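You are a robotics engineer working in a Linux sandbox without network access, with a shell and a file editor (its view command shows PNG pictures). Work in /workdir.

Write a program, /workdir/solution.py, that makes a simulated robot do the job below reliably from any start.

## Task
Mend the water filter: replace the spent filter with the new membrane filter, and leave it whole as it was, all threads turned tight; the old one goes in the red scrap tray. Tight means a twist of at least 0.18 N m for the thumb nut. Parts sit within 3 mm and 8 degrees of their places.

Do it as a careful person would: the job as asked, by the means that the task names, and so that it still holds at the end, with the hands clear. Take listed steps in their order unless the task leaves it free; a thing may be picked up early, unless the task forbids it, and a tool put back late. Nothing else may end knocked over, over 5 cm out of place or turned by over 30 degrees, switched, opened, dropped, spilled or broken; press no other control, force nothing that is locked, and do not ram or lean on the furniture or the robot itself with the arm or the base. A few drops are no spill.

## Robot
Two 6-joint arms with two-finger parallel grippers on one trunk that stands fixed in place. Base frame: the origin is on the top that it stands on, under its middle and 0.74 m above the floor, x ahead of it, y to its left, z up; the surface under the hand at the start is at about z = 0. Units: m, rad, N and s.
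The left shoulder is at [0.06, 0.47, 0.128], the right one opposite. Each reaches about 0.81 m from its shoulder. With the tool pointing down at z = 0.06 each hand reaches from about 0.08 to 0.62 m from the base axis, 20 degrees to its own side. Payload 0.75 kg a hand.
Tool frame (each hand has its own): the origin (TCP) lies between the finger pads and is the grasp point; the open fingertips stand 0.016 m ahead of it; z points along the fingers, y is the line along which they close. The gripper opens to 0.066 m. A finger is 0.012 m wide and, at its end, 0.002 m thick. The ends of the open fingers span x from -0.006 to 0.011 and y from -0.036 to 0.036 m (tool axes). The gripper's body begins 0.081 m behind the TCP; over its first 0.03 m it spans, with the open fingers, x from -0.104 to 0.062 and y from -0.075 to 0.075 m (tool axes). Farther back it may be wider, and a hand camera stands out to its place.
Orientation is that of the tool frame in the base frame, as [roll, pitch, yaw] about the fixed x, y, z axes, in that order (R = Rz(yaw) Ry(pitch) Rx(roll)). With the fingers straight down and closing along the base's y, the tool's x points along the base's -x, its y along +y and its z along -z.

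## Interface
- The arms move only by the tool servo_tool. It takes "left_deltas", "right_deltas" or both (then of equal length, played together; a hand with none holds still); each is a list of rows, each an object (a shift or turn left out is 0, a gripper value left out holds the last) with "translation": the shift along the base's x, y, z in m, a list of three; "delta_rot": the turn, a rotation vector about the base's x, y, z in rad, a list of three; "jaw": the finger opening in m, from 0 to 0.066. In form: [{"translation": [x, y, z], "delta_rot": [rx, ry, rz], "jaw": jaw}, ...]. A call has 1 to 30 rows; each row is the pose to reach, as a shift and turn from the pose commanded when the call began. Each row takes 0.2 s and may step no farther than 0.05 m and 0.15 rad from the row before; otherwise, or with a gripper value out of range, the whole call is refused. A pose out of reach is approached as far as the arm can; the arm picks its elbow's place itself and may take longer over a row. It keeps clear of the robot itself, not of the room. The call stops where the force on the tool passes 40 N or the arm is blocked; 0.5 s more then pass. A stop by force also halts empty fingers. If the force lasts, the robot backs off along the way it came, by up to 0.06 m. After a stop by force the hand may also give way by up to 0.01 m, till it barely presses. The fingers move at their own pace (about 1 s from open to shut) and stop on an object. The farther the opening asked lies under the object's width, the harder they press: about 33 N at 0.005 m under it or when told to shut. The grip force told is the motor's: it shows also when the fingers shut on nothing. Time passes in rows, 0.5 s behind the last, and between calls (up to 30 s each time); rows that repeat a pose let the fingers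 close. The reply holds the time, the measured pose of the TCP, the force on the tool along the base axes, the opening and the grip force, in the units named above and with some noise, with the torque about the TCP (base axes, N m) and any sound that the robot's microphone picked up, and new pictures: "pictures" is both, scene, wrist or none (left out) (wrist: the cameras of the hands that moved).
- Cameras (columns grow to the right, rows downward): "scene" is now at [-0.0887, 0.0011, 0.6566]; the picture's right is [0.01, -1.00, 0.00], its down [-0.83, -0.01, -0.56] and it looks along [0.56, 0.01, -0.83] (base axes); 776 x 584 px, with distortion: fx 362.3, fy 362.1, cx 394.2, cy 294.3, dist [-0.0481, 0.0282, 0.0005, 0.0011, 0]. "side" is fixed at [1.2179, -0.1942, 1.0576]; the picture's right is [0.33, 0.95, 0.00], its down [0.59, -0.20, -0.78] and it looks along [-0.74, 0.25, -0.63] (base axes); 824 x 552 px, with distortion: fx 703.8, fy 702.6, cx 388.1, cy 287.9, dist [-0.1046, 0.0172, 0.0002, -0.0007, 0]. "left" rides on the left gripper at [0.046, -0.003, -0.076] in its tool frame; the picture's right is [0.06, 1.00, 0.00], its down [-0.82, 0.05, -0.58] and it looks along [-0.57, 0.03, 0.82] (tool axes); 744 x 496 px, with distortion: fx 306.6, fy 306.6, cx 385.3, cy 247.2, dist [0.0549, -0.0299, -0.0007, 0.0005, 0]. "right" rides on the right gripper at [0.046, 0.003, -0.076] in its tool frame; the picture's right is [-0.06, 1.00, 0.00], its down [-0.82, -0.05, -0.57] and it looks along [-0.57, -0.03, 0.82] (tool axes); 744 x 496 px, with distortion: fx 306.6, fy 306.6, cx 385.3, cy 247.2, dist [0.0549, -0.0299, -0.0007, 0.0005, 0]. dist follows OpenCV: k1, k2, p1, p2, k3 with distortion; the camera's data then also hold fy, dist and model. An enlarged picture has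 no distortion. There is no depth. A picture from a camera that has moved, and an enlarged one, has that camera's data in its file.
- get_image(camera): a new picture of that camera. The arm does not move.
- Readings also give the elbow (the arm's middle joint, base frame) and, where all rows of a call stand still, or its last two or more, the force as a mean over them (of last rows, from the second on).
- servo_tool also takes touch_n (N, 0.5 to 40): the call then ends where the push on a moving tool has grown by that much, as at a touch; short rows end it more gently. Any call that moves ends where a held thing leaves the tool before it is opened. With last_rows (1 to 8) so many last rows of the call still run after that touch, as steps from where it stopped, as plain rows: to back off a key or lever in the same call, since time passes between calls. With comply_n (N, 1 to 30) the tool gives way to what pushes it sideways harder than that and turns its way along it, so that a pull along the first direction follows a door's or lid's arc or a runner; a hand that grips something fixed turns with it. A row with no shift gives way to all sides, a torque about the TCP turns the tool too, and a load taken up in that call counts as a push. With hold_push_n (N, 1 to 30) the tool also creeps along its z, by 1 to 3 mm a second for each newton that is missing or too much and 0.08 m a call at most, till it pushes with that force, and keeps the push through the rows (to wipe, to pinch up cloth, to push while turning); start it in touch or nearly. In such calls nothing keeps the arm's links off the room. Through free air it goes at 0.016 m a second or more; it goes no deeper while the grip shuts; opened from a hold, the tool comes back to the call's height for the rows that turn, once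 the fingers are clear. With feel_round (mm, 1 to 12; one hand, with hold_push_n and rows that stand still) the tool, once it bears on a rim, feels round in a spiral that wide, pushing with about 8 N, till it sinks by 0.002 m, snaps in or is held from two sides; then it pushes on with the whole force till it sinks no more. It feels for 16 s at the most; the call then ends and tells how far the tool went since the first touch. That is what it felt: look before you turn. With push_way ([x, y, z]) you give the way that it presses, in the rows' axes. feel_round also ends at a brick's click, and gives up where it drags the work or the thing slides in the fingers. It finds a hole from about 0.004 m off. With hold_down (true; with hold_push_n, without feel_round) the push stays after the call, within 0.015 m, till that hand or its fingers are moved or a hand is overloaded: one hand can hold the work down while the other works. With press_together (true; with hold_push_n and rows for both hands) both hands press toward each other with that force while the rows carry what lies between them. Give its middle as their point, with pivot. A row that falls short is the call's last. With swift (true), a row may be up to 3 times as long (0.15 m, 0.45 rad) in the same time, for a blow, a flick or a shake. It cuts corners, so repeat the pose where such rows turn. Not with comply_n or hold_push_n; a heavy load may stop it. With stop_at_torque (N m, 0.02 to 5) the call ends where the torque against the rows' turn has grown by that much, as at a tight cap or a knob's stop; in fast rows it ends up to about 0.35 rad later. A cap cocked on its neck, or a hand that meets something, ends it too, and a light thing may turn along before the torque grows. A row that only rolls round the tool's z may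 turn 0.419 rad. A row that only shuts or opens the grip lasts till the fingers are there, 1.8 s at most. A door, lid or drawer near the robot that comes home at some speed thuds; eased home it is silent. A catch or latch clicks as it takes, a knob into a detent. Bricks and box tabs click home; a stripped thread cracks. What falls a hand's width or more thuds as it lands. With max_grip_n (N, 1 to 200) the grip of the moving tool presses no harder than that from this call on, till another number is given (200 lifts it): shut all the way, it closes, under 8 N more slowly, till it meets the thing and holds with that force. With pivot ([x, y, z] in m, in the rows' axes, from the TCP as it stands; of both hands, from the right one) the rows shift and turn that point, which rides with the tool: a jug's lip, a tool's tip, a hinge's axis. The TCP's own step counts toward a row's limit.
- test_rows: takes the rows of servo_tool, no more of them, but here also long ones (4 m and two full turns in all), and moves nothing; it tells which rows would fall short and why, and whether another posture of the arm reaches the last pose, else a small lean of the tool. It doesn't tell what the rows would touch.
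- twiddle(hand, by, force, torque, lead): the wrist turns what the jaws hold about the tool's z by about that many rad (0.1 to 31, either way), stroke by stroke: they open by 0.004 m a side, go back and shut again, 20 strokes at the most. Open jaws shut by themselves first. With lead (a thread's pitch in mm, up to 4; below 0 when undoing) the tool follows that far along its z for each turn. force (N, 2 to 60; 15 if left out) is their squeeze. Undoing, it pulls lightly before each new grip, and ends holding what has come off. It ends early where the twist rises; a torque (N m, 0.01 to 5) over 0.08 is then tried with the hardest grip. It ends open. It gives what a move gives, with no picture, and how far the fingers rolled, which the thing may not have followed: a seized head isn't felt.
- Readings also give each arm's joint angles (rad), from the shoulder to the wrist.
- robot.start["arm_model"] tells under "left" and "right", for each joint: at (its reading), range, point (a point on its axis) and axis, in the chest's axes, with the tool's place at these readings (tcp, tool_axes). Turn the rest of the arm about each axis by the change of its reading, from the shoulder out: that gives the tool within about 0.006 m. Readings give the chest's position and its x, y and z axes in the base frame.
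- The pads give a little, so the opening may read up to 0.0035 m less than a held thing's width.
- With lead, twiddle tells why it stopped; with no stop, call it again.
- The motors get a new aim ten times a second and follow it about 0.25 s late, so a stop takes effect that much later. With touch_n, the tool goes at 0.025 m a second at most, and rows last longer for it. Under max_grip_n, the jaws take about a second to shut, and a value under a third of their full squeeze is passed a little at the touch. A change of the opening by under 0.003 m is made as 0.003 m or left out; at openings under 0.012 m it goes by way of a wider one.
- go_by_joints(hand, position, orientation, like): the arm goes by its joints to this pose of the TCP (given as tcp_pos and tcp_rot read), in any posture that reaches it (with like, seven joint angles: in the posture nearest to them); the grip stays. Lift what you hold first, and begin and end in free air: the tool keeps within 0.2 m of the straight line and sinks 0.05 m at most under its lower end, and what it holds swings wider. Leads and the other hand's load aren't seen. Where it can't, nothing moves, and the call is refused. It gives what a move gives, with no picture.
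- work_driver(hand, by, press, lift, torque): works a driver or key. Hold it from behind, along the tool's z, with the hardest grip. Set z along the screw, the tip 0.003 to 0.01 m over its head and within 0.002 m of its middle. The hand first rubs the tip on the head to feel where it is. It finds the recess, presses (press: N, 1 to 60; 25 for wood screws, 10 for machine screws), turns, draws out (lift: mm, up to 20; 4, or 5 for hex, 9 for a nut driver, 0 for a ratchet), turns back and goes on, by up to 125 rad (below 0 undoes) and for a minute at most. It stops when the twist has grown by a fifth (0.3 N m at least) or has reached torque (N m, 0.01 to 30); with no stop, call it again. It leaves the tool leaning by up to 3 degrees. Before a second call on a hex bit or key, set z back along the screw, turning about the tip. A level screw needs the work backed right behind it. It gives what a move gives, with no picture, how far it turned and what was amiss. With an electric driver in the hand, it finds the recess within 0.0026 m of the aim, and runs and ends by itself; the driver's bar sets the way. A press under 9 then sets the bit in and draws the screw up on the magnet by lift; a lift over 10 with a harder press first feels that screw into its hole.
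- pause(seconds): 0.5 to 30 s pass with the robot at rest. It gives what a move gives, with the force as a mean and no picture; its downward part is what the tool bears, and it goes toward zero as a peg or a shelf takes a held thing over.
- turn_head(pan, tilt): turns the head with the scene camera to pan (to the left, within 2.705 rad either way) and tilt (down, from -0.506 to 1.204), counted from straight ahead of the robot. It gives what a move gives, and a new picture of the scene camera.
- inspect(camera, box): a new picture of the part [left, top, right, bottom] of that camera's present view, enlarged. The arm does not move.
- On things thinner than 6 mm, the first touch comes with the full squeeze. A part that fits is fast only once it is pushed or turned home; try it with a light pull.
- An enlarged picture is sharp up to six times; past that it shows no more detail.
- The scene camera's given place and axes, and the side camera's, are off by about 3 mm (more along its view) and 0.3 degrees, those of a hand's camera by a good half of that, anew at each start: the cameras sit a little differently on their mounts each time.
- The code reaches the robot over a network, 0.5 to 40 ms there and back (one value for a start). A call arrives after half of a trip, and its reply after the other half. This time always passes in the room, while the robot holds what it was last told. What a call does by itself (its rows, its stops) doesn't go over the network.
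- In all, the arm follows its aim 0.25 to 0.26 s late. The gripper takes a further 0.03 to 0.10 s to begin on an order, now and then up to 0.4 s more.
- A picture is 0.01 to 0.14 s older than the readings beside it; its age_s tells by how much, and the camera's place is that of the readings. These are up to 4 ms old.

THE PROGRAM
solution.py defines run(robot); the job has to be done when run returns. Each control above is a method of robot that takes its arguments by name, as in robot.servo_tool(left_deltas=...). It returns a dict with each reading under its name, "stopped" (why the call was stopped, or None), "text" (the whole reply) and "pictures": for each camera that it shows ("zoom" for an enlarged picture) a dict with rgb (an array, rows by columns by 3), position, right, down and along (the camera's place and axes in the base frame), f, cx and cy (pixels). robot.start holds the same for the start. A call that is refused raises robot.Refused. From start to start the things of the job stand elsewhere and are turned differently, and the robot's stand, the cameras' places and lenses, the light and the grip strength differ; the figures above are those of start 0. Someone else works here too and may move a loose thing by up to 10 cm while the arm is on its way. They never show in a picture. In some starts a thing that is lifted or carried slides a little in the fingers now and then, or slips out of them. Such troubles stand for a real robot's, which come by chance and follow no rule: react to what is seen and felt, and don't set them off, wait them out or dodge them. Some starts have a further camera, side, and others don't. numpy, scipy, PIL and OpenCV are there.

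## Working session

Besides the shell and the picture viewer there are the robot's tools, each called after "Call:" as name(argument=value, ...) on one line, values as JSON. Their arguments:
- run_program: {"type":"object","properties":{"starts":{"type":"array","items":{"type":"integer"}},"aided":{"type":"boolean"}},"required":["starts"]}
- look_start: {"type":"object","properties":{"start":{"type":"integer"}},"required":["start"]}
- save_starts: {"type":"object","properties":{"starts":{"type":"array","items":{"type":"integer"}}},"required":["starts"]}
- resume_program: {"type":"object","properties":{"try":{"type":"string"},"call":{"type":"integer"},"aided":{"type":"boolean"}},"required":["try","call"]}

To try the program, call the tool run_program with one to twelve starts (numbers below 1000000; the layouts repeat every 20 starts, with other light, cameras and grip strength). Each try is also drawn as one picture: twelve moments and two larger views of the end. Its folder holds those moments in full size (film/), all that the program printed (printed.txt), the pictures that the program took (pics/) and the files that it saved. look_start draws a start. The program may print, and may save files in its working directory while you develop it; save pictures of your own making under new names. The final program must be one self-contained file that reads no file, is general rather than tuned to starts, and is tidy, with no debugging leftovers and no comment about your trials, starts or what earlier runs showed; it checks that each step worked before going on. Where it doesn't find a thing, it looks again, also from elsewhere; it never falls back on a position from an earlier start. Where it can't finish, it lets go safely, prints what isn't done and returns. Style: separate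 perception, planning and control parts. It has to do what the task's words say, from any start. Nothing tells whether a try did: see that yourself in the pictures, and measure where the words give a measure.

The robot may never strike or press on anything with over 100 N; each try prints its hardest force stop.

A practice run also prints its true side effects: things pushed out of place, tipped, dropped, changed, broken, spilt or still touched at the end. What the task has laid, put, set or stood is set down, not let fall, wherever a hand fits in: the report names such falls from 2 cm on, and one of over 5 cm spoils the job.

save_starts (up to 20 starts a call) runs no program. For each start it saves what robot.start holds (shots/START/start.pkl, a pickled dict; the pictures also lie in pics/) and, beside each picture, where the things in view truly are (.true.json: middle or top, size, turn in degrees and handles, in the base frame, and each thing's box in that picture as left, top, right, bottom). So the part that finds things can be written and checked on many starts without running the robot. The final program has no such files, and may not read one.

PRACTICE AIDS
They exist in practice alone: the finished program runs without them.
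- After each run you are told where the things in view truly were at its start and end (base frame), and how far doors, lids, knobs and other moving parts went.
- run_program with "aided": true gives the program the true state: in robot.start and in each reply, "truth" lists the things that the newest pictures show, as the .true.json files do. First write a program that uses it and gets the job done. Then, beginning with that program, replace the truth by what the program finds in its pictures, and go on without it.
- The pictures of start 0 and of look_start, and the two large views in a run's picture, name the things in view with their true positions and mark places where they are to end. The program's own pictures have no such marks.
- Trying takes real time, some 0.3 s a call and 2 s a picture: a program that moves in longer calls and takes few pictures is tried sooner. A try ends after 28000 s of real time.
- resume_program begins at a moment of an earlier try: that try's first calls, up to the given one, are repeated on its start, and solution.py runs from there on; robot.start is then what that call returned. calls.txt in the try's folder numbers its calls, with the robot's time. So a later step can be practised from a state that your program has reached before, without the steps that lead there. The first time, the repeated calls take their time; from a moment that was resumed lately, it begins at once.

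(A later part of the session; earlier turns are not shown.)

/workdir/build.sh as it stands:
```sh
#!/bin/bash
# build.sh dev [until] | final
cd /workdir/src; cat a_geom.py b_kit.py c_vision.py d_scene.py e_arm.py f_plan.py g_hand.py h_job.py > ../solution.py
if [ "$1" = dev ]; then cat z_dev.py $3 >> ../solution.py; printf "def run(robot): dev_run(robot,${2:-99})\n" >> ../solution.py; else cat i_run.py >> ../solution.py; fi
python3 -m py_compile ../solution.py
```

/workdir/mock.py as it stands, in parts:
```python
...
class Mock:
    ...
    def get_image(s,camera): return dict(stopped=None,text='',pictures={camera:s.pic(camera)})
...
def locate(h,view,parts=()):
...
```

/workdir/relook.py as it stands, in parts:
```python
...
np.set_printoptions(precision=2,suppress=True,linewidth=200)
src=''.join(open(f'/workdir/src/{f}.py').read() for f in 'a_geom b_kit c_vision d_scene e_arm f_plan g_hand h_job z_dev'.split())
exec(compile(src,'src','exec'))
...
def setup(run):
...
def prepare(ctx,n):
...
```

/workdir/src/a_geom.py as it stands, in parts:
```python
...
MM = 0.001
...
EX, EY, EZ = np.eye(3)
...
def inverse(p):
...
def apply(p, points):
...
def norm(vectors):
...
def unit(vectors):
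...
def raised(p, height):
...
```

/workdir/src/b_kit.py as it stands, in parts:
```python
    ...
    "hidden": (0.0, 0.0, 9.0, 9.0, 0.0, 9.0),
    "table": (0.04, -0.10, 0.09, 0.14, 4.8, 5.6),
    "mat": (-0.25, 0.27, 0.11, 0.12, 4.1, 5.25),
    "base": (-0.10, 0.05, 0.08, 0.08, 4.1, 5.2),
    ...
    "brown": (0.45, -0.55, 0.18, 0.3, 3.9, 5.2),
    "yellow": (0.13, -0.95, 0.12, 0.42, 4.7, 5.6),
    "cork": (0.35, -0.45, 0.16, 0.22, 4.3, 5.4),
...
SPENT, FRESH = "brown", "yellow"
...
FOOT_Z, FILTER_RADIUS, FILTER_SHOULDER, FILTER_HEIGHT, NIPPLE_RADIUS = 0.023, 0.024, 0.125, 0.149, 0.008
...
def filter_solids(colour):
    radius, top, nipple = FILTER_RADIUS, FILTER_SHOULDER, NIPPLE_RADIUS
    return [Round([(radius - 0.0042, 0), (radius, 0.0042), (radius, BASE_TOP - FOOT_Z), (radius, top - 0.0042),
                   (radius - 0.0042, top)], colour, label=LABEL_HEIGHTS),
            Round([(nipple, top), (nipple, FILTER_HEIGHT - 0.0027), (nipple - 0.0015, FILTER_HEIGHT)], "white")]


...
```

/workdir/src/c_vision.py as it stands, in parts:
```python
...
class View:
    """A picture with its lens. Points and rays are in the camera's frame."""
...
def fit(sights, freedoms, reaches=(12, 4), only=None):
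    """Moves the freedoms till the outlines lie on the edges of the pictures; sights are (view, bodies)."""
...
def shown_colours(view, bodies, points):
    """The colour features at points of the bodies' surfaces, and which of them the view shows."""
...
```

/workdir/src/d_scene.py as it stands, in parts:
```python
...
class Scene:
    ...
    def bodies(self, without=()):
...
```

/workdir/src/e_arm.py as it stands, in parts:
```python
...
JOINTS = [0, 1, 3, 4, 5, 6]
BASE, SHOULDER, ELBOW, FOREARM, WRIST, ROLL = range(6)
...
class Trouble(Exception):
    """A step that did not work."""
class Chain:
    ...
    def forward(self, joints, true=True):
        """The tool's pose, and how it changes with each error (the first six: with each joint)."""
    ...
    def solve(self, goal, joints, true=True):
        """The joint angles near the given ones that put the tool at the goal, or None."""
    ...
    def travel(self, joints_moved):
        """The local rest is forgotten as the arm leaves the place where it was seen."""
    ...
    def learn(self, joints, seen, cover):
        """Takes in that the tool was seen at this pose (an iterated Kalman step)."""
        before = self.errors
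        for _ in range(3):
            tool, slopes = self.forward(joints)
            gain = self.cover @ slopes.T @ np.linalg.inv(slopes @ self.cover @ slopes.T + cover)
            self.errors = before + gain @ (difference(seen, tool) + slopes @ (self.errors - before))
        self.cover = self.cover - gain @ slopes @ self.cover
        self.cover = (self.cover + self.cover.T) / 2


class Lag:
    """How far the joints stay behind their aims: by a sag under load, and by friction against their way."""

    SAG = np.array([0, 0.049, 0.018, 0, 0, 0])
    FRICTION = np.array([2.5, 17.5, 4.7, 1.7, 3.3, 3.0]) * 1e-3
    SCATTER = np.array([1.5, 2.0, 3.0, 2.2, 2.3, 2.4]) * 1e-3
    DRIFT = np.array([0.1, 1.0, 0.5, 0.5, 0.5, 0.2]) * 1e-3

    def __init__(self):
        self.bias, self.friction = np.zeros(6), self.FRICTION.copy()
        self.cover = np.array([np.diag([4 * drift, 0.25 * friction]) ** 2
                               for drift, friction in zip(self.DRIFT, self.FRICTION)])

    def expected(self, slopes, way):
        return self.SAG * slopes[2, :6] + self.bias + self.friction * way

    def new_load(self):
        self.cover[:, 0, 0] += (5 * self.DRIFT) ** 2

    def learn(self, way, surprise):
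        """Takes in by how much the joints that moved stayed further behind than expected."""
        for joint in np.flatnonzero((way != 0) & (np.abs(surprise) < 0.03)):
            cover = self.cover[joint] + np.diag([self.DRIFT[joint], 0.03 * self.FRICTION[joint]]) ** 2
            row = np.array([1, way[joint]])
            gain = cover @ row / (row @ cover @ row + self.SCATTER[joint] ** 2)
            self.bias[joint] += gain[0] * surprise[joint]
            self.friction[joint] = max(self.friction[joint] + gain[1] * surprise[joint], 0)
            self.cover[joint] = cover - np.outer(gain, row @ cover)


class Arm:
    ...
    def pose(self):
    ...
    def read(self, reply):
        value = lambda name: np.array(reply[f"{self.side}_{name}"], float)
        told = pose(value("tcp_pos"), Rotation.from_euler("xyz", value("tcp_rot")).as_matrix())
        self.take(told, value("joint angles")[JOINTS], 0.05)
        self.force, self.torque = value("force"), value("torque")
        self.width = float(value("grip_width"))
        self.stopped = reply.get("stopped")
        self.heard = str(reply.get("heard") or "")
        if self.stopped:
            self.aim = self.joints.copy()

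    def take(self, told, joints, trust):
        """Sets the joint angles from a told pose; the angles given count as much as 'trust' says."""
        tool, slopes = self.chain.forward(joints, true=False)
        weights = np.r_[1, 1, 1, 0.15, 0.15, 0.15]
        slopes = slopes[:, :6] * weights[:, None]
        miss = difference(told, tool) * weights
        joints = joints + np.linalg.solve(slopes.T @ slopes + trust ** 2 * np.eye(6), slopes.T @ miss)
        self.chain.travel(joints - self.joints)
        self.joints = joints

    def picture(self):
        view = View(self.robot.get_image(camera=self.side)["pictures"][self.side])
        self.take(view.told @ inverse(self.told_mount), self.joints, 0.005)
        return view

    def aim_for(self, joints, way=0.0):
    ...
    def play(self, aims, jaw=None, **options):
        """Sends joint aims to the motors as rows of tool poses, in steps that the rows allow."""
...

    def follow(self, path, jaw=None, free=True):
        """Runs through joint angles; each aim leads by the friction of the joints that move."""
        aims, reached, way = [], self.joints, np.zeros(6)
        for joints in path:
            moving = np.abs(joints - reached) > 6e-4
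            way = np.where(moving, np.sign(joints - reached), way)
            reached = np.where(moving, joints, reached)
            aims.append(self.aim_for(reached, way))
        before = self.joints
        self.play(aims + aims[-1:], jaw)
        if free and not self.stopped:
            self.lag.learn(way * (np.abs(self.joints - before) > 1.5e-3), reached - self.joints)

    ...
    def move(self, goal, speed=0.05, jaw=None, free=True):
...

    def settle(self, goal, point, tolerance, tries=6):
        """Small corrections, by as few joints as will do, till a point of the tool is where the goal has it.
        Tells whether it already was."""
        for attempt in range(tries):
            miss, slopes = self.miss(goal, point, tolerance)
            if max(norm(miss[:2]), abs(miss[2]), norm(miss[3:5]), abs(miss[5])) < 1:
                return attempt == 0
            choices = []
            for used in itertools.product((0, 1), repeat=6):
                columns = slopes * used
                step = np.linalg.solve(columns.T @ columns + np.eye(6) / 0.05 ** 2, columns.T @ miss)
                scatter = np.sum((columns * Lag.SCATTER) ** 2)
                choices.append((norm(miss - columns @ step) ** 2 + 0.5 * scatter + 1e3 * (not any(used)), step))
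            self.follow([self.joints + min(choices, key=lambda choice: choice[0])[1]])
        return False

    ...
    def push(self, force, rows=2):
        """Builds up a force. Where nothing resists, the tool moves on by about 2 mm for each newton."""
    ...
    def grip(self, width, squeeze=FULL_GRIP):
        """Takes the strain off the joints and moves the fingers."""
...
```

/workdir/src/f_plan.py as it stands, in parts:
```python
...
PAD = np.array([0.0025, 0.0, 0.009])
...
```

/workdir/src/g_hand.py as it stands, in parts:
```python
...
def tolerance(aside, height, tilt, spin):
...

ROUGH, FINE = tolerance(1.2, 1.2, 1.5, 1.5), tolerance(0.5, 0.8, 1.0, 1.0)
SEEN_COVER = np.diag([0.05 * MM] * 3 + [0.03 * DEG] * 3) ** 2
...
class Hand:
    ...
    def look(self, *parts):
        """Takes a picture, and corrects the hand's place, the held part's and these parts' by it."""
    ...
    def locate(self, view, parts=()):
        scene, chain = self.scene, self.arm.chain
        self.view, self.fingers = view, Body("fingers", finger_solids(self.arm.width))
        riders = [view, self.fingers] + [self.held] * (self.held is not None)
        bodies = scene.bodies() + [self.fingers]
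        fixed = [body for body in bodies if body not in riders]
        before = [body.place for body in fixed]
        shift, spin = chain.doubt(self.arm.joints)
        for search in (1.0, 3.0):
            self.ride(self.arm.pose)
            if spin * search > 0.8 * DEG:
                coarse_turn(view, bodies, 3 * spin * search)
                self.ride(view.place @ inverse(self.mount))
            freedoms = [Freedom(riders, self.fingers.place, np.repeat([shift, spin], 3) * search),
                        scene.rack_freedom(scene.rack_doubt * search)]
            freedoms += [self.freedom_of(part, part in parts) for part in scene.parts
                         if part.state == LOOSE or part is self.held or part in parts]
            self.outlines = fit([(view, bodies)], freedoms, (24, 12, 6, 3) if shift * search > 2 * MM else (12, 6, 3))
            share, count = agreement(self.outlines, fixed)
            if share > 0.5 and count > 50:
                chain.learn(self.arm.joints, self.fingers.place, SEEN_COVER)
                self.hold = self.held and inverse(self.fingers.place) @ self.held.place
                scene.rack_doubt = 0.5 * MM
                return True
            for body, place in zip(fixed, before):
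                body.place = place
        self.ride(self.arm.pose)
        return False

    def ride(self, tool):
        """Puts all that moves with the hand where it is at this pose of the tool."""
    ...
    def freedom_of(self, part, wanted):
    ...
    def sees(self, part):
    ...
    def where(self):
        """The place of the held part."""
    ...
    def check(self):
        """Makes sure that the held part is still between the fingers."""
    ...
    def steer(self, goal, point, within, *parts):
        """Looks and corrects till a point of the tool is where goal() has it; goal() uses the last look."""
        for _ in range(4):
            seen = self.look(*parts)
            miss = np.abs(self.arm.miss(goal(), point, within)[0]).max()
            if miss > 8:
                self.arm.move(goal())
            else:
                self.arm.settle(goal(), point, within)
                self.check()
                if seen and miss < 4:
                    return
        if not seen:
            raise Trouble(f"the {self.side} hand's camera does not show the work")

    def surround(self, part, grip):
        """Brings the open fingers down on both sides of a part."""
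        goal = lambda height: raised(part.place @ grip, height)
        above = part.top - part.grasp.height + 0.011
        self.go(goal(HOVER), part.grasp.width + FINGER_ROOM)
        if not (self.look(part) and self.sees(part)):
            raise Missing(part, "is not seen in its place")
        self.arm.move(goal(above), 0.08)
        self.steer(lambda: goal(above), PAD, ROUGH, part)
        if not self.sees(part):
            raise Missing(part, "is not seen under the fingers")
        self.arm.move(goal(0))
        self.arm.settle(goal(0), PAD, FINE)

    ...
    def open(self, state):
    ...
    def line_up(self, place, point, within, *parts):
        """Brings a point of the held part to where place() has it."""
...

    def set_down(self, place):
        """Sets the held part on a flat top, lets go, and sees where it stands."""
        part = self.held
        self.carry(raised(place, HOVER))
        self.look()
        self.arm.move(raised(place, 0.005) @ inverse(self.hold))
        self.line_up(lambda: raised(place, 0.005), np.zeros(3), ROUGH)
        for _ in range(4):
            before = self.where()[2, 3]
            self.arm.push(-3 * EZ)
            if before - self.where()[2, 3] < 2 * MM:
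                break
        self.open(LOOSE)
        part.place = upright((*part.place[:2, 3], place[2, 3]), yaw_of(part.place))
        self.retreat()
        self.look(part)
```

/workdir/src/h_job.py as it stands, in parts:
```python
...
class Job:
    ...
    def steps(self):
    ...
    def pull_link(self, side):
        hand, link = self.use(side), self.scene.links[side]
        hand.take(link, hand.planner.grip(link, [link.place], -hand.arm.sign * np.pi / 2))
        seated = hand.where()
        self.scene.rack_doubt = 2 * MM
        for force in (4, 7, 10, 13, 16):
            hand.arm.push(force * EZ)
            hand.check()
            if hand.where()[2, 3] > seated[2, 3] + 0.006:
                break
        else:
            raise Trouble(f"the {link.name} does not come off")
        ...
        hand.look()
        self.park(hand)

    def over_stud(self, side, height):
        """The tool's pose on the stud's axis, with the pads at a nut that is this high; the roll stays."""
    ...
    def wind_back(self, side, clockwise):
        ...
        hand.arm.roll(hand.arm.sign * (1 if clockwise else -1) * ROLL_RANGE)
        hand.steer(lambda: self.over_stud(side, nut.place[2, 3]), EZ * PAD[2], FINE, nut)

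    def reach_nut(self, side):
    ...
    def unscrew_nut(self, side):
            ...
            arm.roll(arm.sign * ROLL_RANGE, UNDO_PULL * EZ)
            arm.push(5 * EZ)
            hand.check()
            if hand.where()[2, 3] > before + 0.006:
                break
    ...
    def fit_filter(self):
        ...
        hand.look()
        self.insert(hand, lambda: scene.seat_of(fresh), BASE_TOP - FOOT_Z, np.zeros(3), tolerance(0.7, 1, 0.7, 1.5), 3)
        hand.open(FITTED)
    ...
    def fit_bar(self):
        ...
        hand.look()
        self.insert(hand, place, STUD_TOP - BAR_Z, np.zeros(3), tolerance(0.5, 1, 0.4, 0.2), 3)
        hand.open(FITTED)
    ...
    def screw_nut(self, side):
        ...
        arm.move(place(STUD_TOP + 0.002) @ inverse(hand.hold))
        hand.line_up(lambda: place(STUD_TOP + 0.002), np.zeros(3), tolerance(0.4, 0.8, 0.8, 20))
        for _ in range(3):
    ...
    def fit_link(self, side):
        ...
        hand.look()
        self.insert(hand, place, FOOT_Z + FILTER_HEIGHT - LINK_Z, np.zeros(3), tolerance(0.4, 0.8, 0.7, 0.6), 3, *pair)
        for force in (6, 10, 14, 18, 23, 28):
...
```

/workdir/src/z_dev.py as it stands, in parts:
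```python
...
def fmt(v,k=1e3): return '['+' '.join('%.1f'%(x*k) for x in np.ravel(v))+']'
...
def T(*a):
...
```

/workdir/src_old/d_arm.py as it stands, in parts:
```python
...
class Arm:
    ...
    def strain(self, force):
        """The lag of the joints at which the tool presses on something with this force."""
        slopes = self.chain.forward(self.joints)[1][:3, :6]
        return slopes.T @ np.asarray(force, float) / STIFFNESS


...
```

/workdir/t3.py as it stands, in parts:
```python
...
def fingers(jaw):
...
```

View /workdir/v/relook.png

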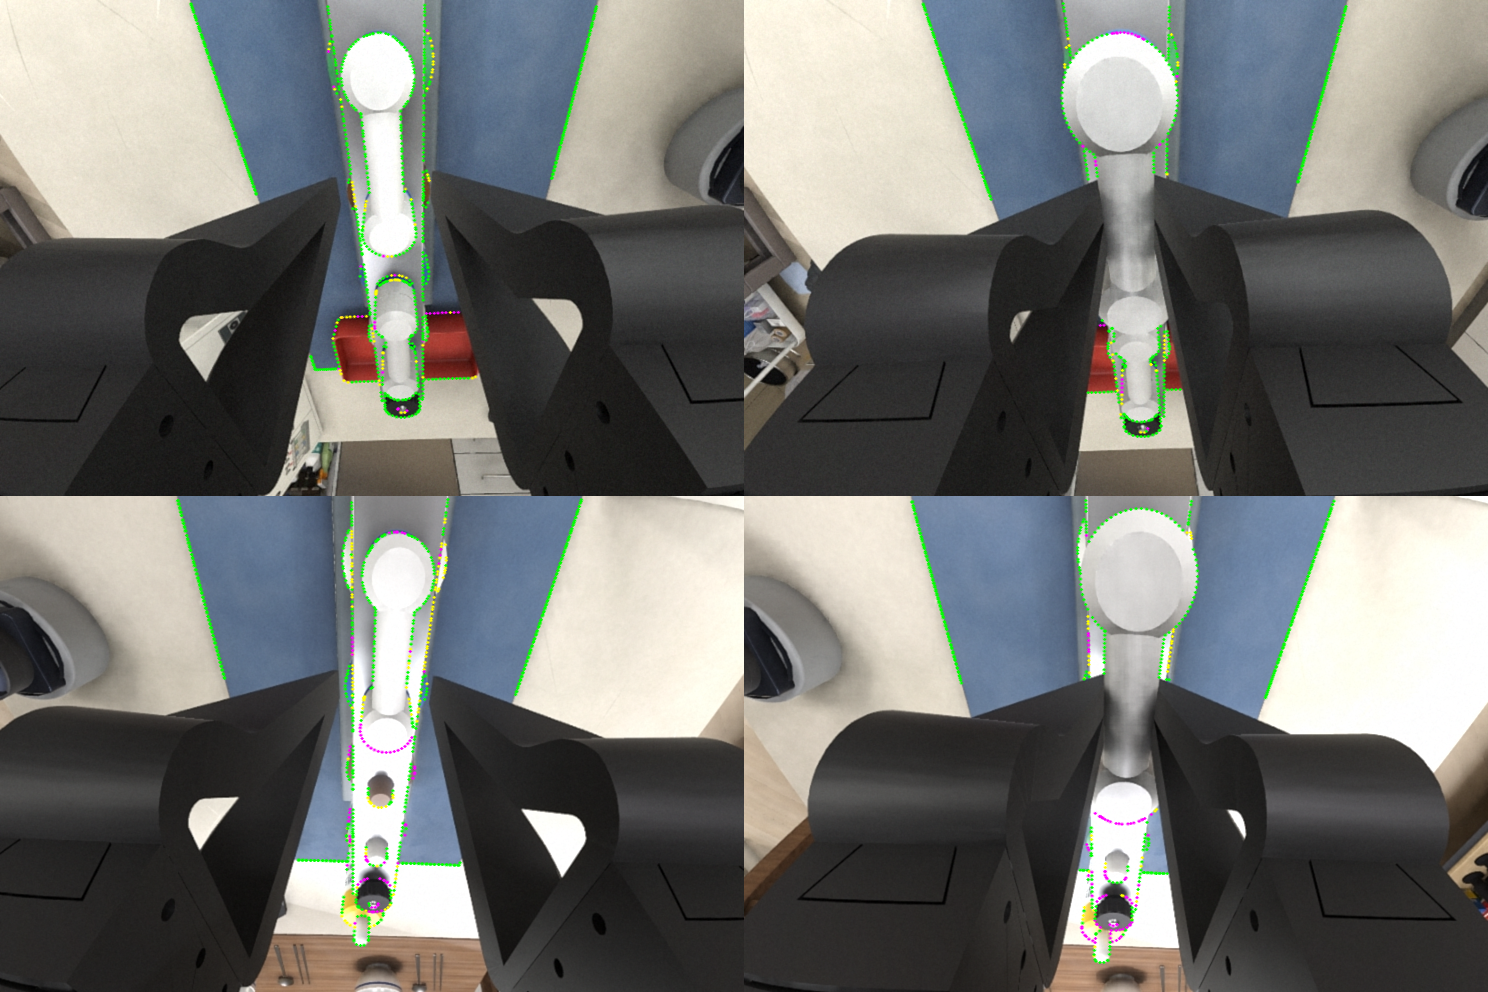

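```bash
cd /workdir && export OMP_NUM_THREADS=1; cat > t23.py <<'EOF'
from relook import *
for run,n in (('007_start0',48),('007_start1',45),('007_start8',41)):
    ctx=setup(run); n=min(k for k in ctx[1] if k>=n); job,h,view,parts=prepare(ctx,n); h.locate(view,parts)
    S=job.scene; a=np.arange(8)*np.pi/4
    P=np.vstack([np.c_[.008*np.cos(a),.008*np.sin(a),0*a+.141],np.c_[.003*np.cos(a),.003*np.sin(a),0*a+.149]])
    f,s=shown_colours(view,S.bodies(),apply(S.spent.place,P)); print(run,f[s].round(2).tolist())
EOF
python3 t23.py
python3 - <<'EOF'
import re
def sub(f,a,b,n=1):
    s=open('/workdir/src/'+f).read(); assert s.count(a)>=1,(f,a); open('/workdir/src/'+f,'w').write(s.replace(a,b) if n==0 else s.replace(a,b,n))
sub('b_kit.py','''    "table": (0.04, -0.10, 0.09, 0.14, 4.8, 5.6),
    "mat": (-0.25, 0.27, 0.11, 0.12, 4.1, 5.25),''','''    "table": (0.04, -0.10, 0.09, 0.14, 4.7, 5.6),
    "mat": (-0.23, 0.25, 0.12, 0.12, 4.0, 5.25),''')
sub('b_kit.py','''    "yellow": (0.13''','''    "stained": (0.17, -0.15, 0.14, 0.14, 4.4, 5.5),
    "yellow": (0.13''')
sub('b_kit.py','''(nipple - 0.0015, FILTER_HEIGHT)], "white")]''','''(nipple - 0.0015, FILTER_HEIGHT)],
                  "stained" if colour == SPENT else "white")]''')
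sub('e_arm.py','''    FRICTION = np.array([2.5, 17.5, 4.7, 1.7, 3.3, 3.0]) * 1e-3''','''    FRICTION = np.array([2.5, 18.5, 5.5, 1.5, 3.3, 3.0]) * 1e-3''')
sub('e_arm.py','''    def expected(self, slopes, way):
        return self.SAG * slopes[2, :6] + self.bias + self.friction * way
''','''    @staticmethod
    def loaded(slopes):
        """The shoulder's friction grows with its lever."""
        return np.r_[1, 0.11 + abs(slopes[2, SHOULDER]) / 0.47, 1, 1, 1, 1]

    def expected(self, slopes, way):
        return self.SAG * slopes[2, :6] + self.bias + self.friction * self.loaded(slopes) * way
''')
sub('e_arm.py','''    def learn(self, way, surprise):''','''    def learn(self, slopes, way, surprise):''')
sub('e_arm.py','''row = np.array([1, way[joint]])''','''row = np.array([1, (way * self.loaded(slopes))[joint]])''')
sub('e_arm.py','''        self.take(told, value("joint angles")[JOINTS], 0.05)
''','''        joints = self.blend(told, value("joint angles")[JOINTS])
        self.chain.travel(joints - self.joints)
        self.joints = joints
''')
sub('e_arm.py','''    def take(self, told, joints, trust):
        """Sets the joint angles from a told pose; the angles given count as much as 'trust' says."""
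''','''    def blend(self, told, joints):
        """The joint angles that suit both the told pose and the coarser told angles."""
''')
sub('e_arm.py','''        joints = joints + np.linalg.solve(slopes.T @ slopes + trust ** 2 * np.eye(6), slopes.T @ miss)
        self.chain.travel(joints - self.joints)
        self.joints = joints
''','''        return joints + np.linalg.solve(slopes.T @ slopes + 0.05 ** 2 * np.eye(6), slopes.T @ miss)
''')
sub('e_arm.py','''        view = View(self.robot.get_image(camera=self.side)["pictures"][self.side])
        self.take(view.told @ inverse(self.told_mount), self.joints, 0.005)
        return view
''','''        return View(self.robot.get_image(camera=self.side)["pictures"][self.side])
''')
sub('e_arm.py','''    def follow(self, path, jaw=None, free=True):
        """Runs through joint angles; each aim leads by the friction of the joints that move."""
''','''    def follow(self, path, jaw=None, free=True, insist=0.0):
        """Runs through joint angles; each aim leads by the friction of the joints that move.
        A joint that has not yielded to its present lead keeps up to 'insist' more of it."""
''')
sub('e_arm.py','''            aims.append(self.aim_for(reached, way))
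''','''            more = np.clip(way * (self.aim - self.aim_for(self.joints, way)), 0, insist) if insist else 0
            aims.append(self.aim_for(reached, way) + way * more)
''')
sub('e_arm.py','''            self.lag.learn(way * (np.abs(self.joints - before) > 1.5e-3), reached - self.joints)''',
'''            slopes = self.chain.forward(self.joints)[1]
            surprise = self.aim - self.joints - self.lag.expected(slopes, way)
            self.lag.learn(slopes, way * (np.abs(self.joints - before) > 2e-3), surprise)''')
sub('e_arm.py','''tolerance, tries=6):''','''tolerance, tries=5):''')
sub('e_arm.py','''            self.follow([self.joints + min(choices, key=lambda choice: choice[0])[1]])''','''            self.follow([self.joints + min(choices, key=lambda choice: choice[0])[1]], insist=0.008 * (attempt > 0))''')

sub('g_hand.py','''ROUGH, FINE = tolerance(1.2, 1.2, 1.5, 1.5), tolerance(0.5, 0.8, 1.0, 1.0)''','''ROUGH, FINE = tolerance(2.0, 2.5, 1.5, 2.0), tolerance(0.8, 1.3, 1.0, 1.0)''')
sub('g_hand.py','''        self.ride(self.arm.pose)
        return False
''','''        self.ride(self.arm.pose)
        free = [self.freedom_of(part, True) for part in scene.parts if part is self.held or part in parts]
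        self.outlines = fit([(view, bodies)], free, (24, 12, 6, 3)) if free else []
        self.hold = self.held and inverse(self.fingers.place) @ self.held.place
        return False
''')
sub('g_hand.py','''            seen = self.look(*parts)
            miss''','''            self.look(*parts)
            miss''')
sub('g_hand.py','''                if seen and miss < 4:
                    return
        if not seen:
            raise Trouble(f"the {self.side} hand's camera does not show the work")
''','''                if miss < 5:
                    return
''')
sub('g_hand.py','''        if not (self.look(part) and self.sees(part)):''','''        self.look(part)
        if not self.sees(part):''')
sub('g_hand.py','''        self.arm.move(raised(place, 0.005) @ inverse(self.hold))
        self.line_up(lambda: raised(place, 0.005), np.zeros(3), ROUGH)
        for _ in range(4):
            before = self.where()[2, 3]
            self.arm.push(-3 * EZ)
            if before - self.where()[2, 3] < 2 * MM:
                break
''','''        self.arm.move(raised(place, 0.004) @ inverse(self.hold))
        self.line_up(lambda: raised(place, 0.004), np.zeros(3), ROUGH)
        self.press(-3 * EZ)
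''')
sub('g_hand.py','''    def set_down(self, place):''','''    def press(self, force, farthest=0.012):
        """Pushes the held part on till something stops it, and tells how far it went."""
        start = before = self.where()[:3, 3]
        for _ in range(12):
            self.arm.push(force)
            self.check()
            step, way = (self.where()[:3, 3] - np.array([before, start])) @ unit(force)
            before = self.where()[:3, 3]
            if step < 0.3 * MM * norm(force) or way > farthest:
                break
        return way

    def set_down(self, place):''')
sub('h_job.py','''EZ * PAD[2], FINE, nut)''','''EZ * PAD[2], tolerance(1.0, 1.5, 1.5, 20), nut)''')
sub('h_job.py','''            arm.push(5 * EZ)
            hand.check()
            if hand.where()[2, 3] > before + 0.006:''','''            hand.check()
            hand.press(5 * EZ, 0.006)
            if hand.where()[2, 3] > before + 0.006:''')
sub('h_job.py','''        for _ in range(3):
            before = hand.where()[2, 3]
            arm.push(-3 * EZ)
            if before - hand.where()[2, 3] < MM:
                break
''','''        hand.press(-3 * EZ, 0.02)
''')
sub('h_job.py','''tolerance(0.4, 0.8, 0.8, 20))''','''tolerance(0.5, 1.5, 0.8, 20))''')
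sub('h_job.py','''tolerance(0.7, 1, 0.7, 1.5), 3)''','''tolerance(1.0, 1.5, 0.7, 1.5), 3)''')
sub('h_job.py','''tolerance(0.5, 1, 0.4, 0.2), 3)''','''tolerance(0.6, 1.5, 0.5, 0.3), 3)''')
sub('h_job.py','''tolerance(0.4, 0.8, 0.7, 0.6), 3, *pair)''','''tolerance(0.6, 1.5, 0.8, 0.7), 3, *pair)''')
EOF
cat > src/x_exp.py <<'EOF'
def grip_test(self):
    hand, nut = self.reach_nut('left'); arm=hand.arm
    for dz in (0,.003):
      for x in (-1,-2,-3,-4,-5,4,6,8):
        goal=lambda: self.over_stud('left',nut.place[2,3]+dz)@pose(-EX*x*MM)
        hand.steer(goal,EZ*PAD[2],tolerance(.4,1,1.5,20),nut); hand.look(nut)
        T('EXP nut in tool',fmt(apply(inverse(arm.pose)@nut.place,EZ*.017)))
        p=arm.pose; arm.grip(0); arm.play([arm.aim]*3); T('EXP moved in tool',fmt((inverse(p)@arm.pose)[:3,3]),arm.width)
        arm.grip(.045); self.scene.rack_doubt=.003
def steps_exp(self,steps=Job.steps):
    s=steps(self)
    return [s[0],('grip test',lambda:grip_test(self),())] if os.getcwd().endswith('start2') else s
Job.steps=steps_exp
EOF
./build.sh dev 99 x_exp.py && python3 mock.py 0 && tail -5 /tmp/mock_start900000/trace.txt
```

```text
007_start0 [[0.07999999821186066, -0.019999999552965164, 4.829999923706055], [0.11999999731779099, -0.05000000074505806, 4.670000076293945], [0.10999999940395355, -0.03999999910593033, 4.820000171661377], [0.019999999552965164, -0.009999999776482582, 5.400000095367432], [0.10000000149011612, -0.03999999910593033, 5.389999866485596], [0.10000000149011612, -0.05000000074505806, 5.360000133514404], [0.10999999940395355, -0.05000000074505806, 5.360000133514404], [0.10000000149011612, -0.05000000074505806, 5.360000133514404], [0.10000000149011612, -0.03999999910593033, 5.369999885559082], [0.10000000149011612, -0.03999999910593033, 5.389999866485596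], [0.09000000357627869, -0.03999999910593033, 5.389999866485596], [0.10000000149011612, -0.03999999910593033, 5.389999866485596]]
007_start1 [[0.0, 0.0, 5.269999980926514], [0.05000000074505806, 0.019999999552965164, 4.46999979019165], [0.10999999940395355, -0.05000000074505806, 4.389999866485596], [0.07999999821186066, -0.019999999552965164, 4.519999980926514], [0.009999999776482582, -0.0, 5.409999847412109], [0.07000000029802322, -0.029999999329447746, 5.059999942779541], [0.07999999821186066, -0.03999999910593033, 5.050000190734863], [0.09000000357627869, -0.03999999910593033, 5.059999942779541], [0.07999999821186066, -0.03999999910593033, 5.059999942779541], [0.07000000029802322, -0.029999999329447746, 5.070000171661377], [0.07000000029802322, -0.029999999329447746, 5.070000171661377], [0.07000000029802322, -0.019999999552965164, 5.070000171661377], [0.07000000029802322, -0.029999999329447746, 5.079999923706055]]
007_start8 [[0.09000000357627869, -0.10999999940395355, 4.699999809265137], [0.12999999523162842, -0.1599999964237213, 4.539999961853027], [0.10000000149011612, -0.14000000059604645, 4.650000095367432], [0.029999999329447746, -0.03999999910593033, 5.159999847412109], [0.07000000029802322, -0.12999999523162842, 5.239999771118164], [0.09000000357627869, -0.12999999523162842, 5.21999979019165], [0.09000000357627869, -0.11999999731779099, 5.199999809265137], [0.10000000149011612, -0.11999999731779099, 5.210000038146973], [0.07999999821186066, -0.12999999523162842, 5.21999979019165], [0.07999999821186066, -0.11999999731779099, 5.239999771118164], [0.07999999821186066, -0.10999999940395355, 5.239999771118164], [0.07999999821186066, -0.10999999940395355, 5.25]]
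calls 567 clock 783.5000000000234 real 19
0 pictures 108
#564 t779 r look True 0.00/0 corr [0.0 0.0 0.0][0.0 0.0 0.0] | right pipe link:- 0.00/0;
#565 t779 checkpoint 15
#565 t779 ===== 15 clear the hands
#566 t784 r go [-81.5 -366.1 299.2] miss [-0.5 -0.4 0.8][0.1 -0.2 -0.0] q [ 0.51 -0.47  1.78  0.    1.83  0.51] lean 0
#567 t784 checkpoint 16
```

```bash
cd /workdir && sed -i 's/"stained": (0.17, -0.15, 0.14, 0.14, 4.4, 5.5)/"stained": (0.09, -0.07, 0.09, 0.10, 4.4, 5.5)/' src/b_kit.py && ./build.sh dev 99 x_exp.py && rm ck/*
```

```text
(no output)
```

Call:
run_program(starts=[0,1,2,4,8,11,16,5], aided=true)

```text
start 0: the program ran to its end; ended at 377 s after 263 calls; force stops 0; side effects: filter spent is still touched; picture: runs/008_start0/film.png
truly, at the start (base frame, m): sediment filter middle [0.32, 0.09, 0.098], turned -90.0 degrees; carbon filter middle [0.32, 0.027, 0.098], turned -90.0 degrees; new membrane filter middle [0.31, -0.265, 0.084], turned -90.0 degrees; polishing filter middle [0.32, -0.099, 0.098], turned -90.0 degrees; clamp bar middle [0.32, -0.005, 0.153], turned -90.0 degrees; thumb nut middle [0.32, 0.145, 0.166], turned -90.0 degrees; pipe link middle [0.32, 0.058, 0.175], turned -90.0 degrees; thumb nut middle [0.32, -0.155, 0.166], turned -90.0 degrees; pipe link middle [0.32, -0.068, 0.175], turned -90.0 degrees; spent filter middle [0.32, -0.036, 0.098], turned -90.0 degrees; filter scrap top [0.31, 0.263, 0.013], turned -90.0 degrees; filter rack middle [0.32, -0.005, 0.093], turned -90.0 degrees; blue kit board middle [0.31, -0.005, 0.012], turned -90.0 degrees; red scrap tray middle [0.31, 0.263, 0.027], turned -90.0 degrees; filter leaflet middle [0.583, 0.344, 0.133], turned -91.0 degrees
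truly, at the end (base frame, m): sediment filter middle [0.32, 0.09, 0.098], turned -90.0 degrees; carbon filter middle [0.32, 0.027, 0.098], turned -90.0 degrees; new membrane filter middle [0.31, -0.265, 0.084], turned -90.0 degrees; polishing filter middle [0.321, -0.099, 0.098], turned -90.0 degrees; clamp bar middle [0.2, -0.036, 0.014], turned -90.0 degrees; thumb nut middle [0.347, 0.405, 0.009], turned -45.0 degrees; pipe link middle [0.11, 0.197, 0.017], turned -90.0 degrees; thumb nut middle [0.349, -0.415, 0.009], turned -163.0 degrees; pipe link middle [0.189, -0.266, 0.026], turned -90.0 degrees; spent filter middle [0.32, -0.035, 0.102], turned -90.0 degrees; filter scrap top [0.31, 0.263, 0.013], turned -90.0 degrees; filter rack middle [0.321, -0.005, 0.093], turned -90.0 degrees; blue kit board middle [0.31, -0.005, 0.012], turned -90.0 degrees; red scrap tray middle [0.31, 0.263, 0.027], turned -90.0 degrees
FAILED 6 put the spent filter in the scrap tray Trouble('the spent filter is stuck')
calls 263 clock 376.6 real 1742

start 1: the program ran to its end; ended at 647 s after 450 calls; force stops 1, the hardest at 40 N; side effects: filter nut1 is still touched; filter can3 does not stay where it was left; picture: runs/008_start1/film.png
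truly, at the start (base frame, m): sediment filter middle [0.27, 0.09, 0.098], turned -90.0 degrees; carbon filter middle [0.27, 0.027, 0.098], turned -90.0 degrees; new membrane filter middle [0.26, -0.265, 0.084], turned -90.0 degrees; polishing filter middle [0.27, -0.099, 0.098], turned -90.0 degrees; clamp bar middle [0.27, -0.005, 0.153], turned -90.0 degrees; thumb nut middle [0.27, 0.145, 0.166], turned -90.0 degrees; pipe link middle [0.27, 0.058, 0.175], turned -90.0 degrees; thumb nut middle [0.27, -0.155, 0.166], turned -90.0 degrees; pipe link middle [0.27, -0.068, 0.175], turned -90.0 degrees; spent filter middle [0.27, -0.036, 0.098], turned -90.0 degrees; filter scrap top [0.26, 0.263, 0.013], turned -90.0 degrees; filter rack middle [0.27, -0.005, 0.093], turned -90.0 degrees; blue kit board middle [0.26, -0.005, 0.012], turned -90.0 degrees; red scrap tray middle [0.26, 0.263, 0.027], turned -90.0 degrees; filter leaflet middle [0.535, 0.318, 0.133], turned -91.0 degrees
truly, at the end (base frame, m): sediment filter middle [0.307, 0.081, 0.104], turned -93.0 degrees; carbon filter middle [0.304, 0.018, 0.104], turned -93.0 degrees; new membrane filter middle [0.302, -0.045, 0.104], turned -85.0 degrees; polishing filter middle [0.299, -0.108, 0.104], turned -93.0 degrees; clamp bar middle [0.312, -0.014, 0.159], turned -92.0 degrees; thumb nut middle [0.296, 0.403, 0.009], turned -44.0 degrees; pipe link middle [0.06, 0.186, 0.017], turned -90.0 degrees; thumb nut middle [0.308, -0.164, 0.171], turned 43.0 degrees; pipe link middle [0.139, -0.263, 0.026], turned -90.0 degrees; spent filter middle [0.259, 0.265, 0.088], turned -90.0 degrees; filter scrap top [0.26, 0.263, 0.013], turned -90.0 degrees; filter rack middle [0.302, -0.013, 0.099], turned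 -92.0 degrees; blue kit board middle [0.26, -0.005, 0.012], turned -90.0 degrees; red scrap tray middle [0.26, 0.263, 0.027], turned -90.0 degrees; filter leaflet middle [0.535, 0.318, 0.133], turned -91.0 degrees
FAILED 9 screw the right thumb nut on Missing('the right thumb nut is not in the fingers')
calls 450 clock 646.9 real 3058

start 2: the program ran to its end; ended at 151 s after 181 calls; force stops 0; side effects: none; picture: runs/008_start2/film.png
truly, at the start (base frame, m): sediment filter middle [0.32, 0.09, 0.098], turned -90.0 degrees; carbon filter middle [0.32, 0.027, 0.098], turned -90.0 degrees; new membrane filter middle [0.31, -0.265, 0.084], turned -90.0 degrees; polishing filter middle [0.32, -0.099, 0.098], turned -90.0 degrees; clamp bar middle [0.32, -0.005, 0.153], turned -90.0 degrees; thumb nut middle [0.32, 0.145, 0.166], turned -90.0 degrees; pipe link middle [0.32, 0.058, 0.175], turned -90.0 degrees; thumb nut middle [0.32, -0.155, 0.166], turned -90.0 degrees; pipe link middle [0.32, -0.068, 0.175], turned -90.0 degrees; spent filter middle [0.32, -0.036, 0.098], turned -90.0 degrees; filter scrap top [0.31, 0.263, 0.013], turned -90.0 degrees; filter rack middle [0.32, -0.005, 0.093], turned -90.0 degrees; blue kit board middle [0.31, -0.005, 0.012], turned -90.0 degrees; red scrap tray middle [0.31, 0.263, 0.027], turned -90.0 degrees; filter leaflet middle [0.565, 0.325, 0.133], turned -90.0 degrees
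truly, at the end (base frame, m): sediment filter middle [0.32, 0.089, 0.098], turned -90.0 degrees; carbon filter middle [0.32, 0.026, 0.098], turned -90.0 degrees; new membrane filter middle [0.31, -0.265, 0.084], turned -90.0 degrees; polishing filter middle [0.32, -0.1, 0.098], turned -90.0 degrees; clamp bar middle [0.32, -0.005, 0.153], turned -90.0 degrees; thumb nut middle [0.32, 0.145, 0.166], turned -90.0 degrees; pipe link middle [0.32, 0.058, 0.175], turned -90.0 degrees; thumb nut middle [0.32, -0.155, 0.166], turned -90.0 degrees; pipe link middle [0.32, -0.068, 0.175], turned -90.0 degrees; spent filter middle [0.32, -0.037, 0.098], turned -90.0 degrees; filter scrap top [0.31, 0.263, 0.013], turned -90.0 degrees; red scrap tray middle [0.31, 0.263, 0.027], turned -90.0 degrees; filter rack middle [0.32, -0.005, 0.093], turned -90.0 degrees; blue kit board middle [0.31, -0.005, 0.012], turned -90.0 degrees; filter leaflet middle [0.565, 0.325, 0.133], turned -90.0 degrees
calls 181 clock 150.7 real 681

start 4: the program ran to its end; ended at 635 s after 466 calls; force stops 0; side effects: filter nut1 is still touched; picture: runs/008_start4/film.png
truly, at the start (base frame, m): sediment filter middle [0.32, 0.04, 0.098], turned -90.0 degrees; carbon filter middle [0.32, -0.023, 0.098], turned -90.0 degrees; new membrane filter middle [0.31, -0.315, 0.084], turned -90.0 degrees; polishing filter middle [0.32, -0.149, 0.098], turned -90.0 degrees; clamp bar middle [0.32, -0.055, 0.153], turned -90.0 degrees; thumb nut middle [0.32, 0.095, 0.166], turned -90.0 degrees; pipe link middle [0.32, 0.008, 0.175], turned -90.0 degrees; thumb nut middle [0.32, -0.205, 0.166], turned -90.0 degrees; pipe link middle [0.32, -0.118, 0.175], turned -90.0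 degrees; spent filter middle [0.32, -0.086, 0.098], turned -90.0 degrees; filter scrap top [0.31, 0.213, 0.013], turned -90.0 degrees; filter rack middle [0.32, -0.055, 0.093], turned -90.0 degrees; red scrap tray middle [0.31, 0.213, 0.027], turned -90.0 degrees; blue kit board middle [0.31, -0.055, 0.012], turned -90.0 degrees; filter leaflet middle [0.575, 0.299, 0.133], turned -88.0 degrees
truly, at the end (base frame, m): sediment filter middle [0.318, 0.041, 0.099], turned -92.0 degrees; carbon filter middle [0.318, -0.022, 0.099], turned -92.0 degrees; new membrane filter middle [0.319, -0.085, 0.099], turned -79.0 degrees; polishing filter middle [0.319, -0.148, 0.099], turned -92.0 degrees; clamp bar middle [0.316, -0.054, 0.154], turned -90.0 degrees; thumb nut middle [0.347, 0.355, 0.009], turned -45.0 degrees; pipe link middle [0.11, 0.151, 0.017], turned -90.0 degrees; thumb nut middle [0.317, -0.204, 0.167], turned 57.0 degrees; pipe link middle [0.111, -0.267, 0.017], turned -90.0 degrees; spent filter middle [0.309, 0.216, 0.088], turned -90.0 degrees; filter scrap top [0.31, 0.213, 0.013], turned -90.0 degrees; filter rack middle [0.318, -0.054, 0.094], turned -90.0 degrees; blue kit board middle [0.31, -0.055, 0.012], turned -90.0 degrees; red scrap tray middle [0.31, 0.213, 0.027], turned -90.0 degrees; filter leaflet middle [0.575, 0.299, 0.133], turned -88.0 degrees
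FAILED 10 tighten the right thumb nut Missing('the right thumb nut is not in the fingers')
calls 466 clock 634.6 real 2947

start 8: the program ran to its end; ended at 538 s after 386 calls; force stops 0; side effects: none; picture: runs/008_start8/film.png
truly, at the start (base frame, m): sediment filter middle [0.32, 0.09, 0.098], turned -90.0 degrees; carbon filter middle [0.32, 0.027, 0.098], turned -90.0 degrees; new membrane filter middle [0.358, -0.29, 0.084], turned -23.0 degrees; polishing filter middle [0.32, -0.099, 0.098], turned -90.0 degrees; clamp bar middle [0.32, -0.005, 0.153], turned -90.0 degrees; thumb nut middle [0.32, 0.145, 0.166], turned -90.0 degrees; pipe link middle [0.32, 0.058, 0.175], turned -90.0 degrees; thumb nut middle [0.32, -0.155, 0.166], turned -90.0 degrees; pipe link middle [0.32, -0.068, 0.175], turned -90.0 degrees; spent filter middle [0.32, -0.036, 0.098], turned -90.0 degrees; filter scrap top [0.31, 0.263, 0.013], turned -90.0 degrees; filter rack middle [0.32, -0.005, 0.093], turned -90.0 degrees; blue kit board middle [0.31, -0.005, 0.012], turned -90.0 degrees; red scrap tray middle [0.31, 0.263, 0.027], turned -90.0 degrees; filter leaflet middle [0.581, 0.314, 0.133], turned -90.0 degrees
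truly, at the end (base frame, m): sediment filter middle [0.318, 0.09, 0.098], turned -90.0 degrees; carbon filter middle [0.318, 0.027, 0.098], turned -90.0 degrees; new membrane filter middle [0.318, -0.037, 0.098], turned -91.0 degrees; polishing filter middle [0.318, -0.099, 0.098], turned -90.0 degrees; clamp bar middle [0.318, -0.006, 0.153], turned -90.0 degrees; thumb nut middle [0.344, 0.403, 0.009], turned -45.0 degrees; pipe link middle [0.11, 0.194, 0.017], turned -90.0 degrees; thumb nut middle [0.328, -0.139, 0.166], turned -112.0 degrees; pipe link middle [0.19, -0.268, 0.026], turned -91.0 degrees; spent filter middle [0.309, 0.263, 0.088], turned -90.0 degrees; filter scrap top [0.31, 0.263, 0.013], turned -90.0 degrees; filter rack middle [0.318, -0.005, 0.093], turned -90.0 degrees; blue kit board middle [0.31, -0.005, 0.012], turned -90.0 degrees; red scrap tray middle [0.31, 0.263, 0.027], turned -90.0 degrees; filter leaflet middle [0.581, 0.314, 0.133], turned -90.0 degrees
FAILED 9 screw the right thumb nut on Missing('the right thumb nut is not in the fingers')
calls 386 clock 537.6 real 2452

start 11: the program ran to its end; ended at 521 s after 378 calls; force stops 0; side effects: none; picture: runs/008_start11/film.png
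truly, at the start (base frame, m): sediment filter middle [0.27, 0.09, 0.098], turned -90.0 degrees; carbon filter middle [0.27, 0.027, 0.098], turned -90.0 degrees; new membrane filter middle [0.301, -0.22, 0.084], turned -17.0 degrees; polishing filter middle [0.27, -0.099, 0.098], turned -90.0 degrees; clamp bar middle [0.27, -0.005, 0.153], turned -90.0 degrees; thumb nut middle [0.27, 0.145, 0.166], turned -90.0 degrees; pipe link middle [0.27, 0.058, 0.175], turned -90.0 degrees; thumb nut middle [0.27, -0.155, 0.166], turned -90.0 degrees; pipe link middle [0.27, -0.068, 0.175], turned -90.0 degrees; spent filter middle [0.27, -0.036, 0.098], turned -90.0 degrees; filter scrap top [0.26, 0.263, 0.013], turned -90.0 degrees; filter rack middle [0.27, -0.005, 0.093], turned -90.0 degrees; blue kit board middle [0.26, -0.005, 0.012], turned -90.0 degrees; red scrap tray middle [0.26, 0.263, 0.027], turned -90.0 degrees; filter leaflet middle [0.521, 0.328, 0.133], turned -90.0 degrees
truly, at the end (base frame, m): sediment filter middle [0.269, 0.089, 0.098], turned -90.0 degrees; carbon filter middle [0.268, 0.026, 0.098], turned -90.0 degrees; new membrane filter middle [0.268, -0.037, 0.098], turned -86.0 degrees; polishing filter middle [0.268, -0.1, 0.098], turned -90.0 degrees; clamp bar middle [0.269, -0.006, 0.153], turned -90.0 degrees; thumb nut middle [0.302, 0.403, 0.009], turned -46.0 degrees; pipe link middle [0.117, 0.185, 0.026], turned -89.0 degrees; thumb nut middle [0.272, -0.169, 0.172], turned 39.0 degrees; pipe link middle [0.14, -0.274, 0.026], turned -90.0 degrees; spent filter middle [0.26, 0.262, 0.088], turned -92.0 degrees; filter scrap top [0.26, 0.263, 0.013], turned -90.0 degrees; filter rack middle [0.268, -0.005, 0.093], turned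 -90.0 degrees; blue kit board middle [0.26, -0.005, 0.012], turned -90.0 degrees; red scrap tray middle [0.26, 0.263, 0.027], turned -90.0 degrees; filter leaflet middle [0.521, 0.328, 0.133], turned -90.0 degrees
FAILED 9 screw the right thumb nut on Missing('the right thumb nut is not in the fingers')
calls 378 clock 520.9 real 2443

start 16: the program ran to its end; ended at 340 s after 231 calls; force stops 0; side effects: none; picture: runs/008_start16/film.png
truly, at the start (base frame, m): sediment filter middle [0.32, 0.09, 0.098], turned -90.0 degrees; carbon filter middle [0.32, 0.027, 0.098], turned -90.0 degrees; new membrane filter middle [0.348, -0.227, 0.084], turned -24.0 degrees; polishing filter middle [0.32, -0.099, 0.098], turned -90.0 degrees; clamp bar middle [0.32, -0.005, 0.153], turned -90.0 degrees; thumb nut middle [0.32, 0.145, 0.166], turned -90.0 degrees; pipe link middle [0.32, 0.058, 0.175], turned -90.0 degrees; thumb nut middle [0.32, -0.155, 0.166], turned -90.0 degrees; pipe link middle [0.32, -0.068, 0.175], turned -90.0 degrees; spent filter middle [0.32, -0.036, 0.098], turned -90.0 degrees; filter scrap top [0.31, 0.263, 0.013], turned -90.0 degrees; filter rack middle [0.32, -0.005, 0.093], turned -90.0 degrees; blue kit board middle [0.31, -0.005, 0.012], turned -90.0 degrees; red scrap tray middle [0.31, 0.263, 0.027], turned -90.0 degrees; filter leaflet middle [0.581, 0.331, 0.133], turned -90.0 degrees
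truly, at the end (base frame, m): sediment filter middle [0.32, 0.089, 0.098], turned -89.0 degrees; carbon filter middle [0.321, 0.027, 0.098], turned -89.0 degrees; new membrane filter middle [0.348, -0.227, 0.084], turned -24.0 degrees; polishing filter middle [0.322, -0.099, 0.098], turned -89.0 degrees; clamp bar middle [0.245, 0.038, 0.014], turned -89.0 degrees; thumb nut middle [0.345, 0.406, 0.009], turned -44.0 degrees; pipe link middle [0.109, 0.187, 0.017], turned -90.0 degrees; thumb nut middle [0.345, -0.416, 0.009], turned -154.0 degrees; pipe link middle [0.19, -0.265, 0.026], turned -90.0 degrees; spent filter middle [0.321, -0.036, 0.098], turned -89.0 degrees; filter scrap top [0.31, 0.263, 0.013], turned -90.0 degrees; filter rack middle [0.321, -0.005, 0.093], turned -89.0 degrees; blue kit board middle [0.31, -0.005, 0.012], turned -90.0 degrees; red scrap tray middle [0.31, 0.263, 0.027], turned -90.0 degrees; filter leaflet middle [0.581, 0.331, 0.133], turned -90.0 degrees
FAILED 5 lift the clamp bar off Missing('the clamp bar is not in the fingers')
calls 231 clock 339.7 real 1504

start 5: the program ran to its end; ended at 627 s after 445 calls; force stops 0; side effects: filter nut1 is still touched; picture: runs/008_start5/film.png
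truly, at the start (base frame, m): sediment filter middle [0.32, 0.09, 0.098], turned -90.0 degrees; carbon filter middle [0.32, 0.027, 0.098], turned -90.0 degrees; new membrane filter middle [0.31, -0.265, 0.084], turned -90.0 degrees; polishing filter middle [0.32, -0.099, 0.098], turned -90.0 degrees; clamp bar middle [0.32, -0.005, 0.153], turned -90.0 degrees; thumb nut middle [0.32, 0.145, 0.166], turned -90.0 degrees; pipe link middle [0.32, 0.058, 0.175], turned -90.0 degrees; thumb nut middle [0.32, -0.155, 0.166], turned -90.0 degrees; pipe link middle [0.32, -0.068, 0.175], turned -90.0 degrees; spent filter middle [0.32, -0.036, 0.098], turned -90.0 degrees; filter scrap top [0.31, 0.263, 0.013], turned -90.0 degrees; filter rack middle [0.32, -0.005, 0.093], turned -90.0 degrees; blue kit board middle [0.31, -0.005, 0.012], turned -90.0 degrees; red scrap tray middle [0.31, 0.263, 0.027], turned -90.0 degrees; filter leaflet middle [0.574, 0.324, 0.133], turned -92.0 degrees
truly, at the end (base frame, m): sediment filter middle [0.354, 0.078, 0.098], turned -95.0 degrees; carbon filter middle [0.35, 0.015, 0.098], turned -94.0 degrees; new membrane filter middle [0.345, -0.048, 0.098], turned -88.0 degrees; polishing filter middle [0.34, -0.11, 0.098], turned -100.0 degrees; clamp bar middle [0.347, -0.016, 0.153], turned -94.0 degrees; thumb nut middle [0.35, 0.407, 0.009], turned -47.0 degrees; pipe link middle [0.111, 0.185, 0.017], turned -90.0 degrees; thumb nut middle [0.336, -0.166, 0.166], turned 54.0 degrees; pipe link middle [0.19, -0.265, 0.026], turned -90.0 degrees; spent filter middle [0.313, 0.264, 0.088], turned -90.0 degrees; filter scrap top [0.31, 0.263, 0.013], turned -90.0 degrees; filter rack middle [0.347, -0.016, 0.093], turned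 -94.0 degrees; blue kit board middle [0.31, -0.005, 0.012], turned -90.0 degrees; red scrap tray middle [0.31, 0.263, 0.027], turned -90.0 degrees; filter leaflet middle [0.574, 0.324, 0.133], turned -92.0 degrees
FAILED 10 tighten the right thumb nut Missing('the right thumb nut is not in the fingers')
calls 445 clock 627.0 real 2938
```

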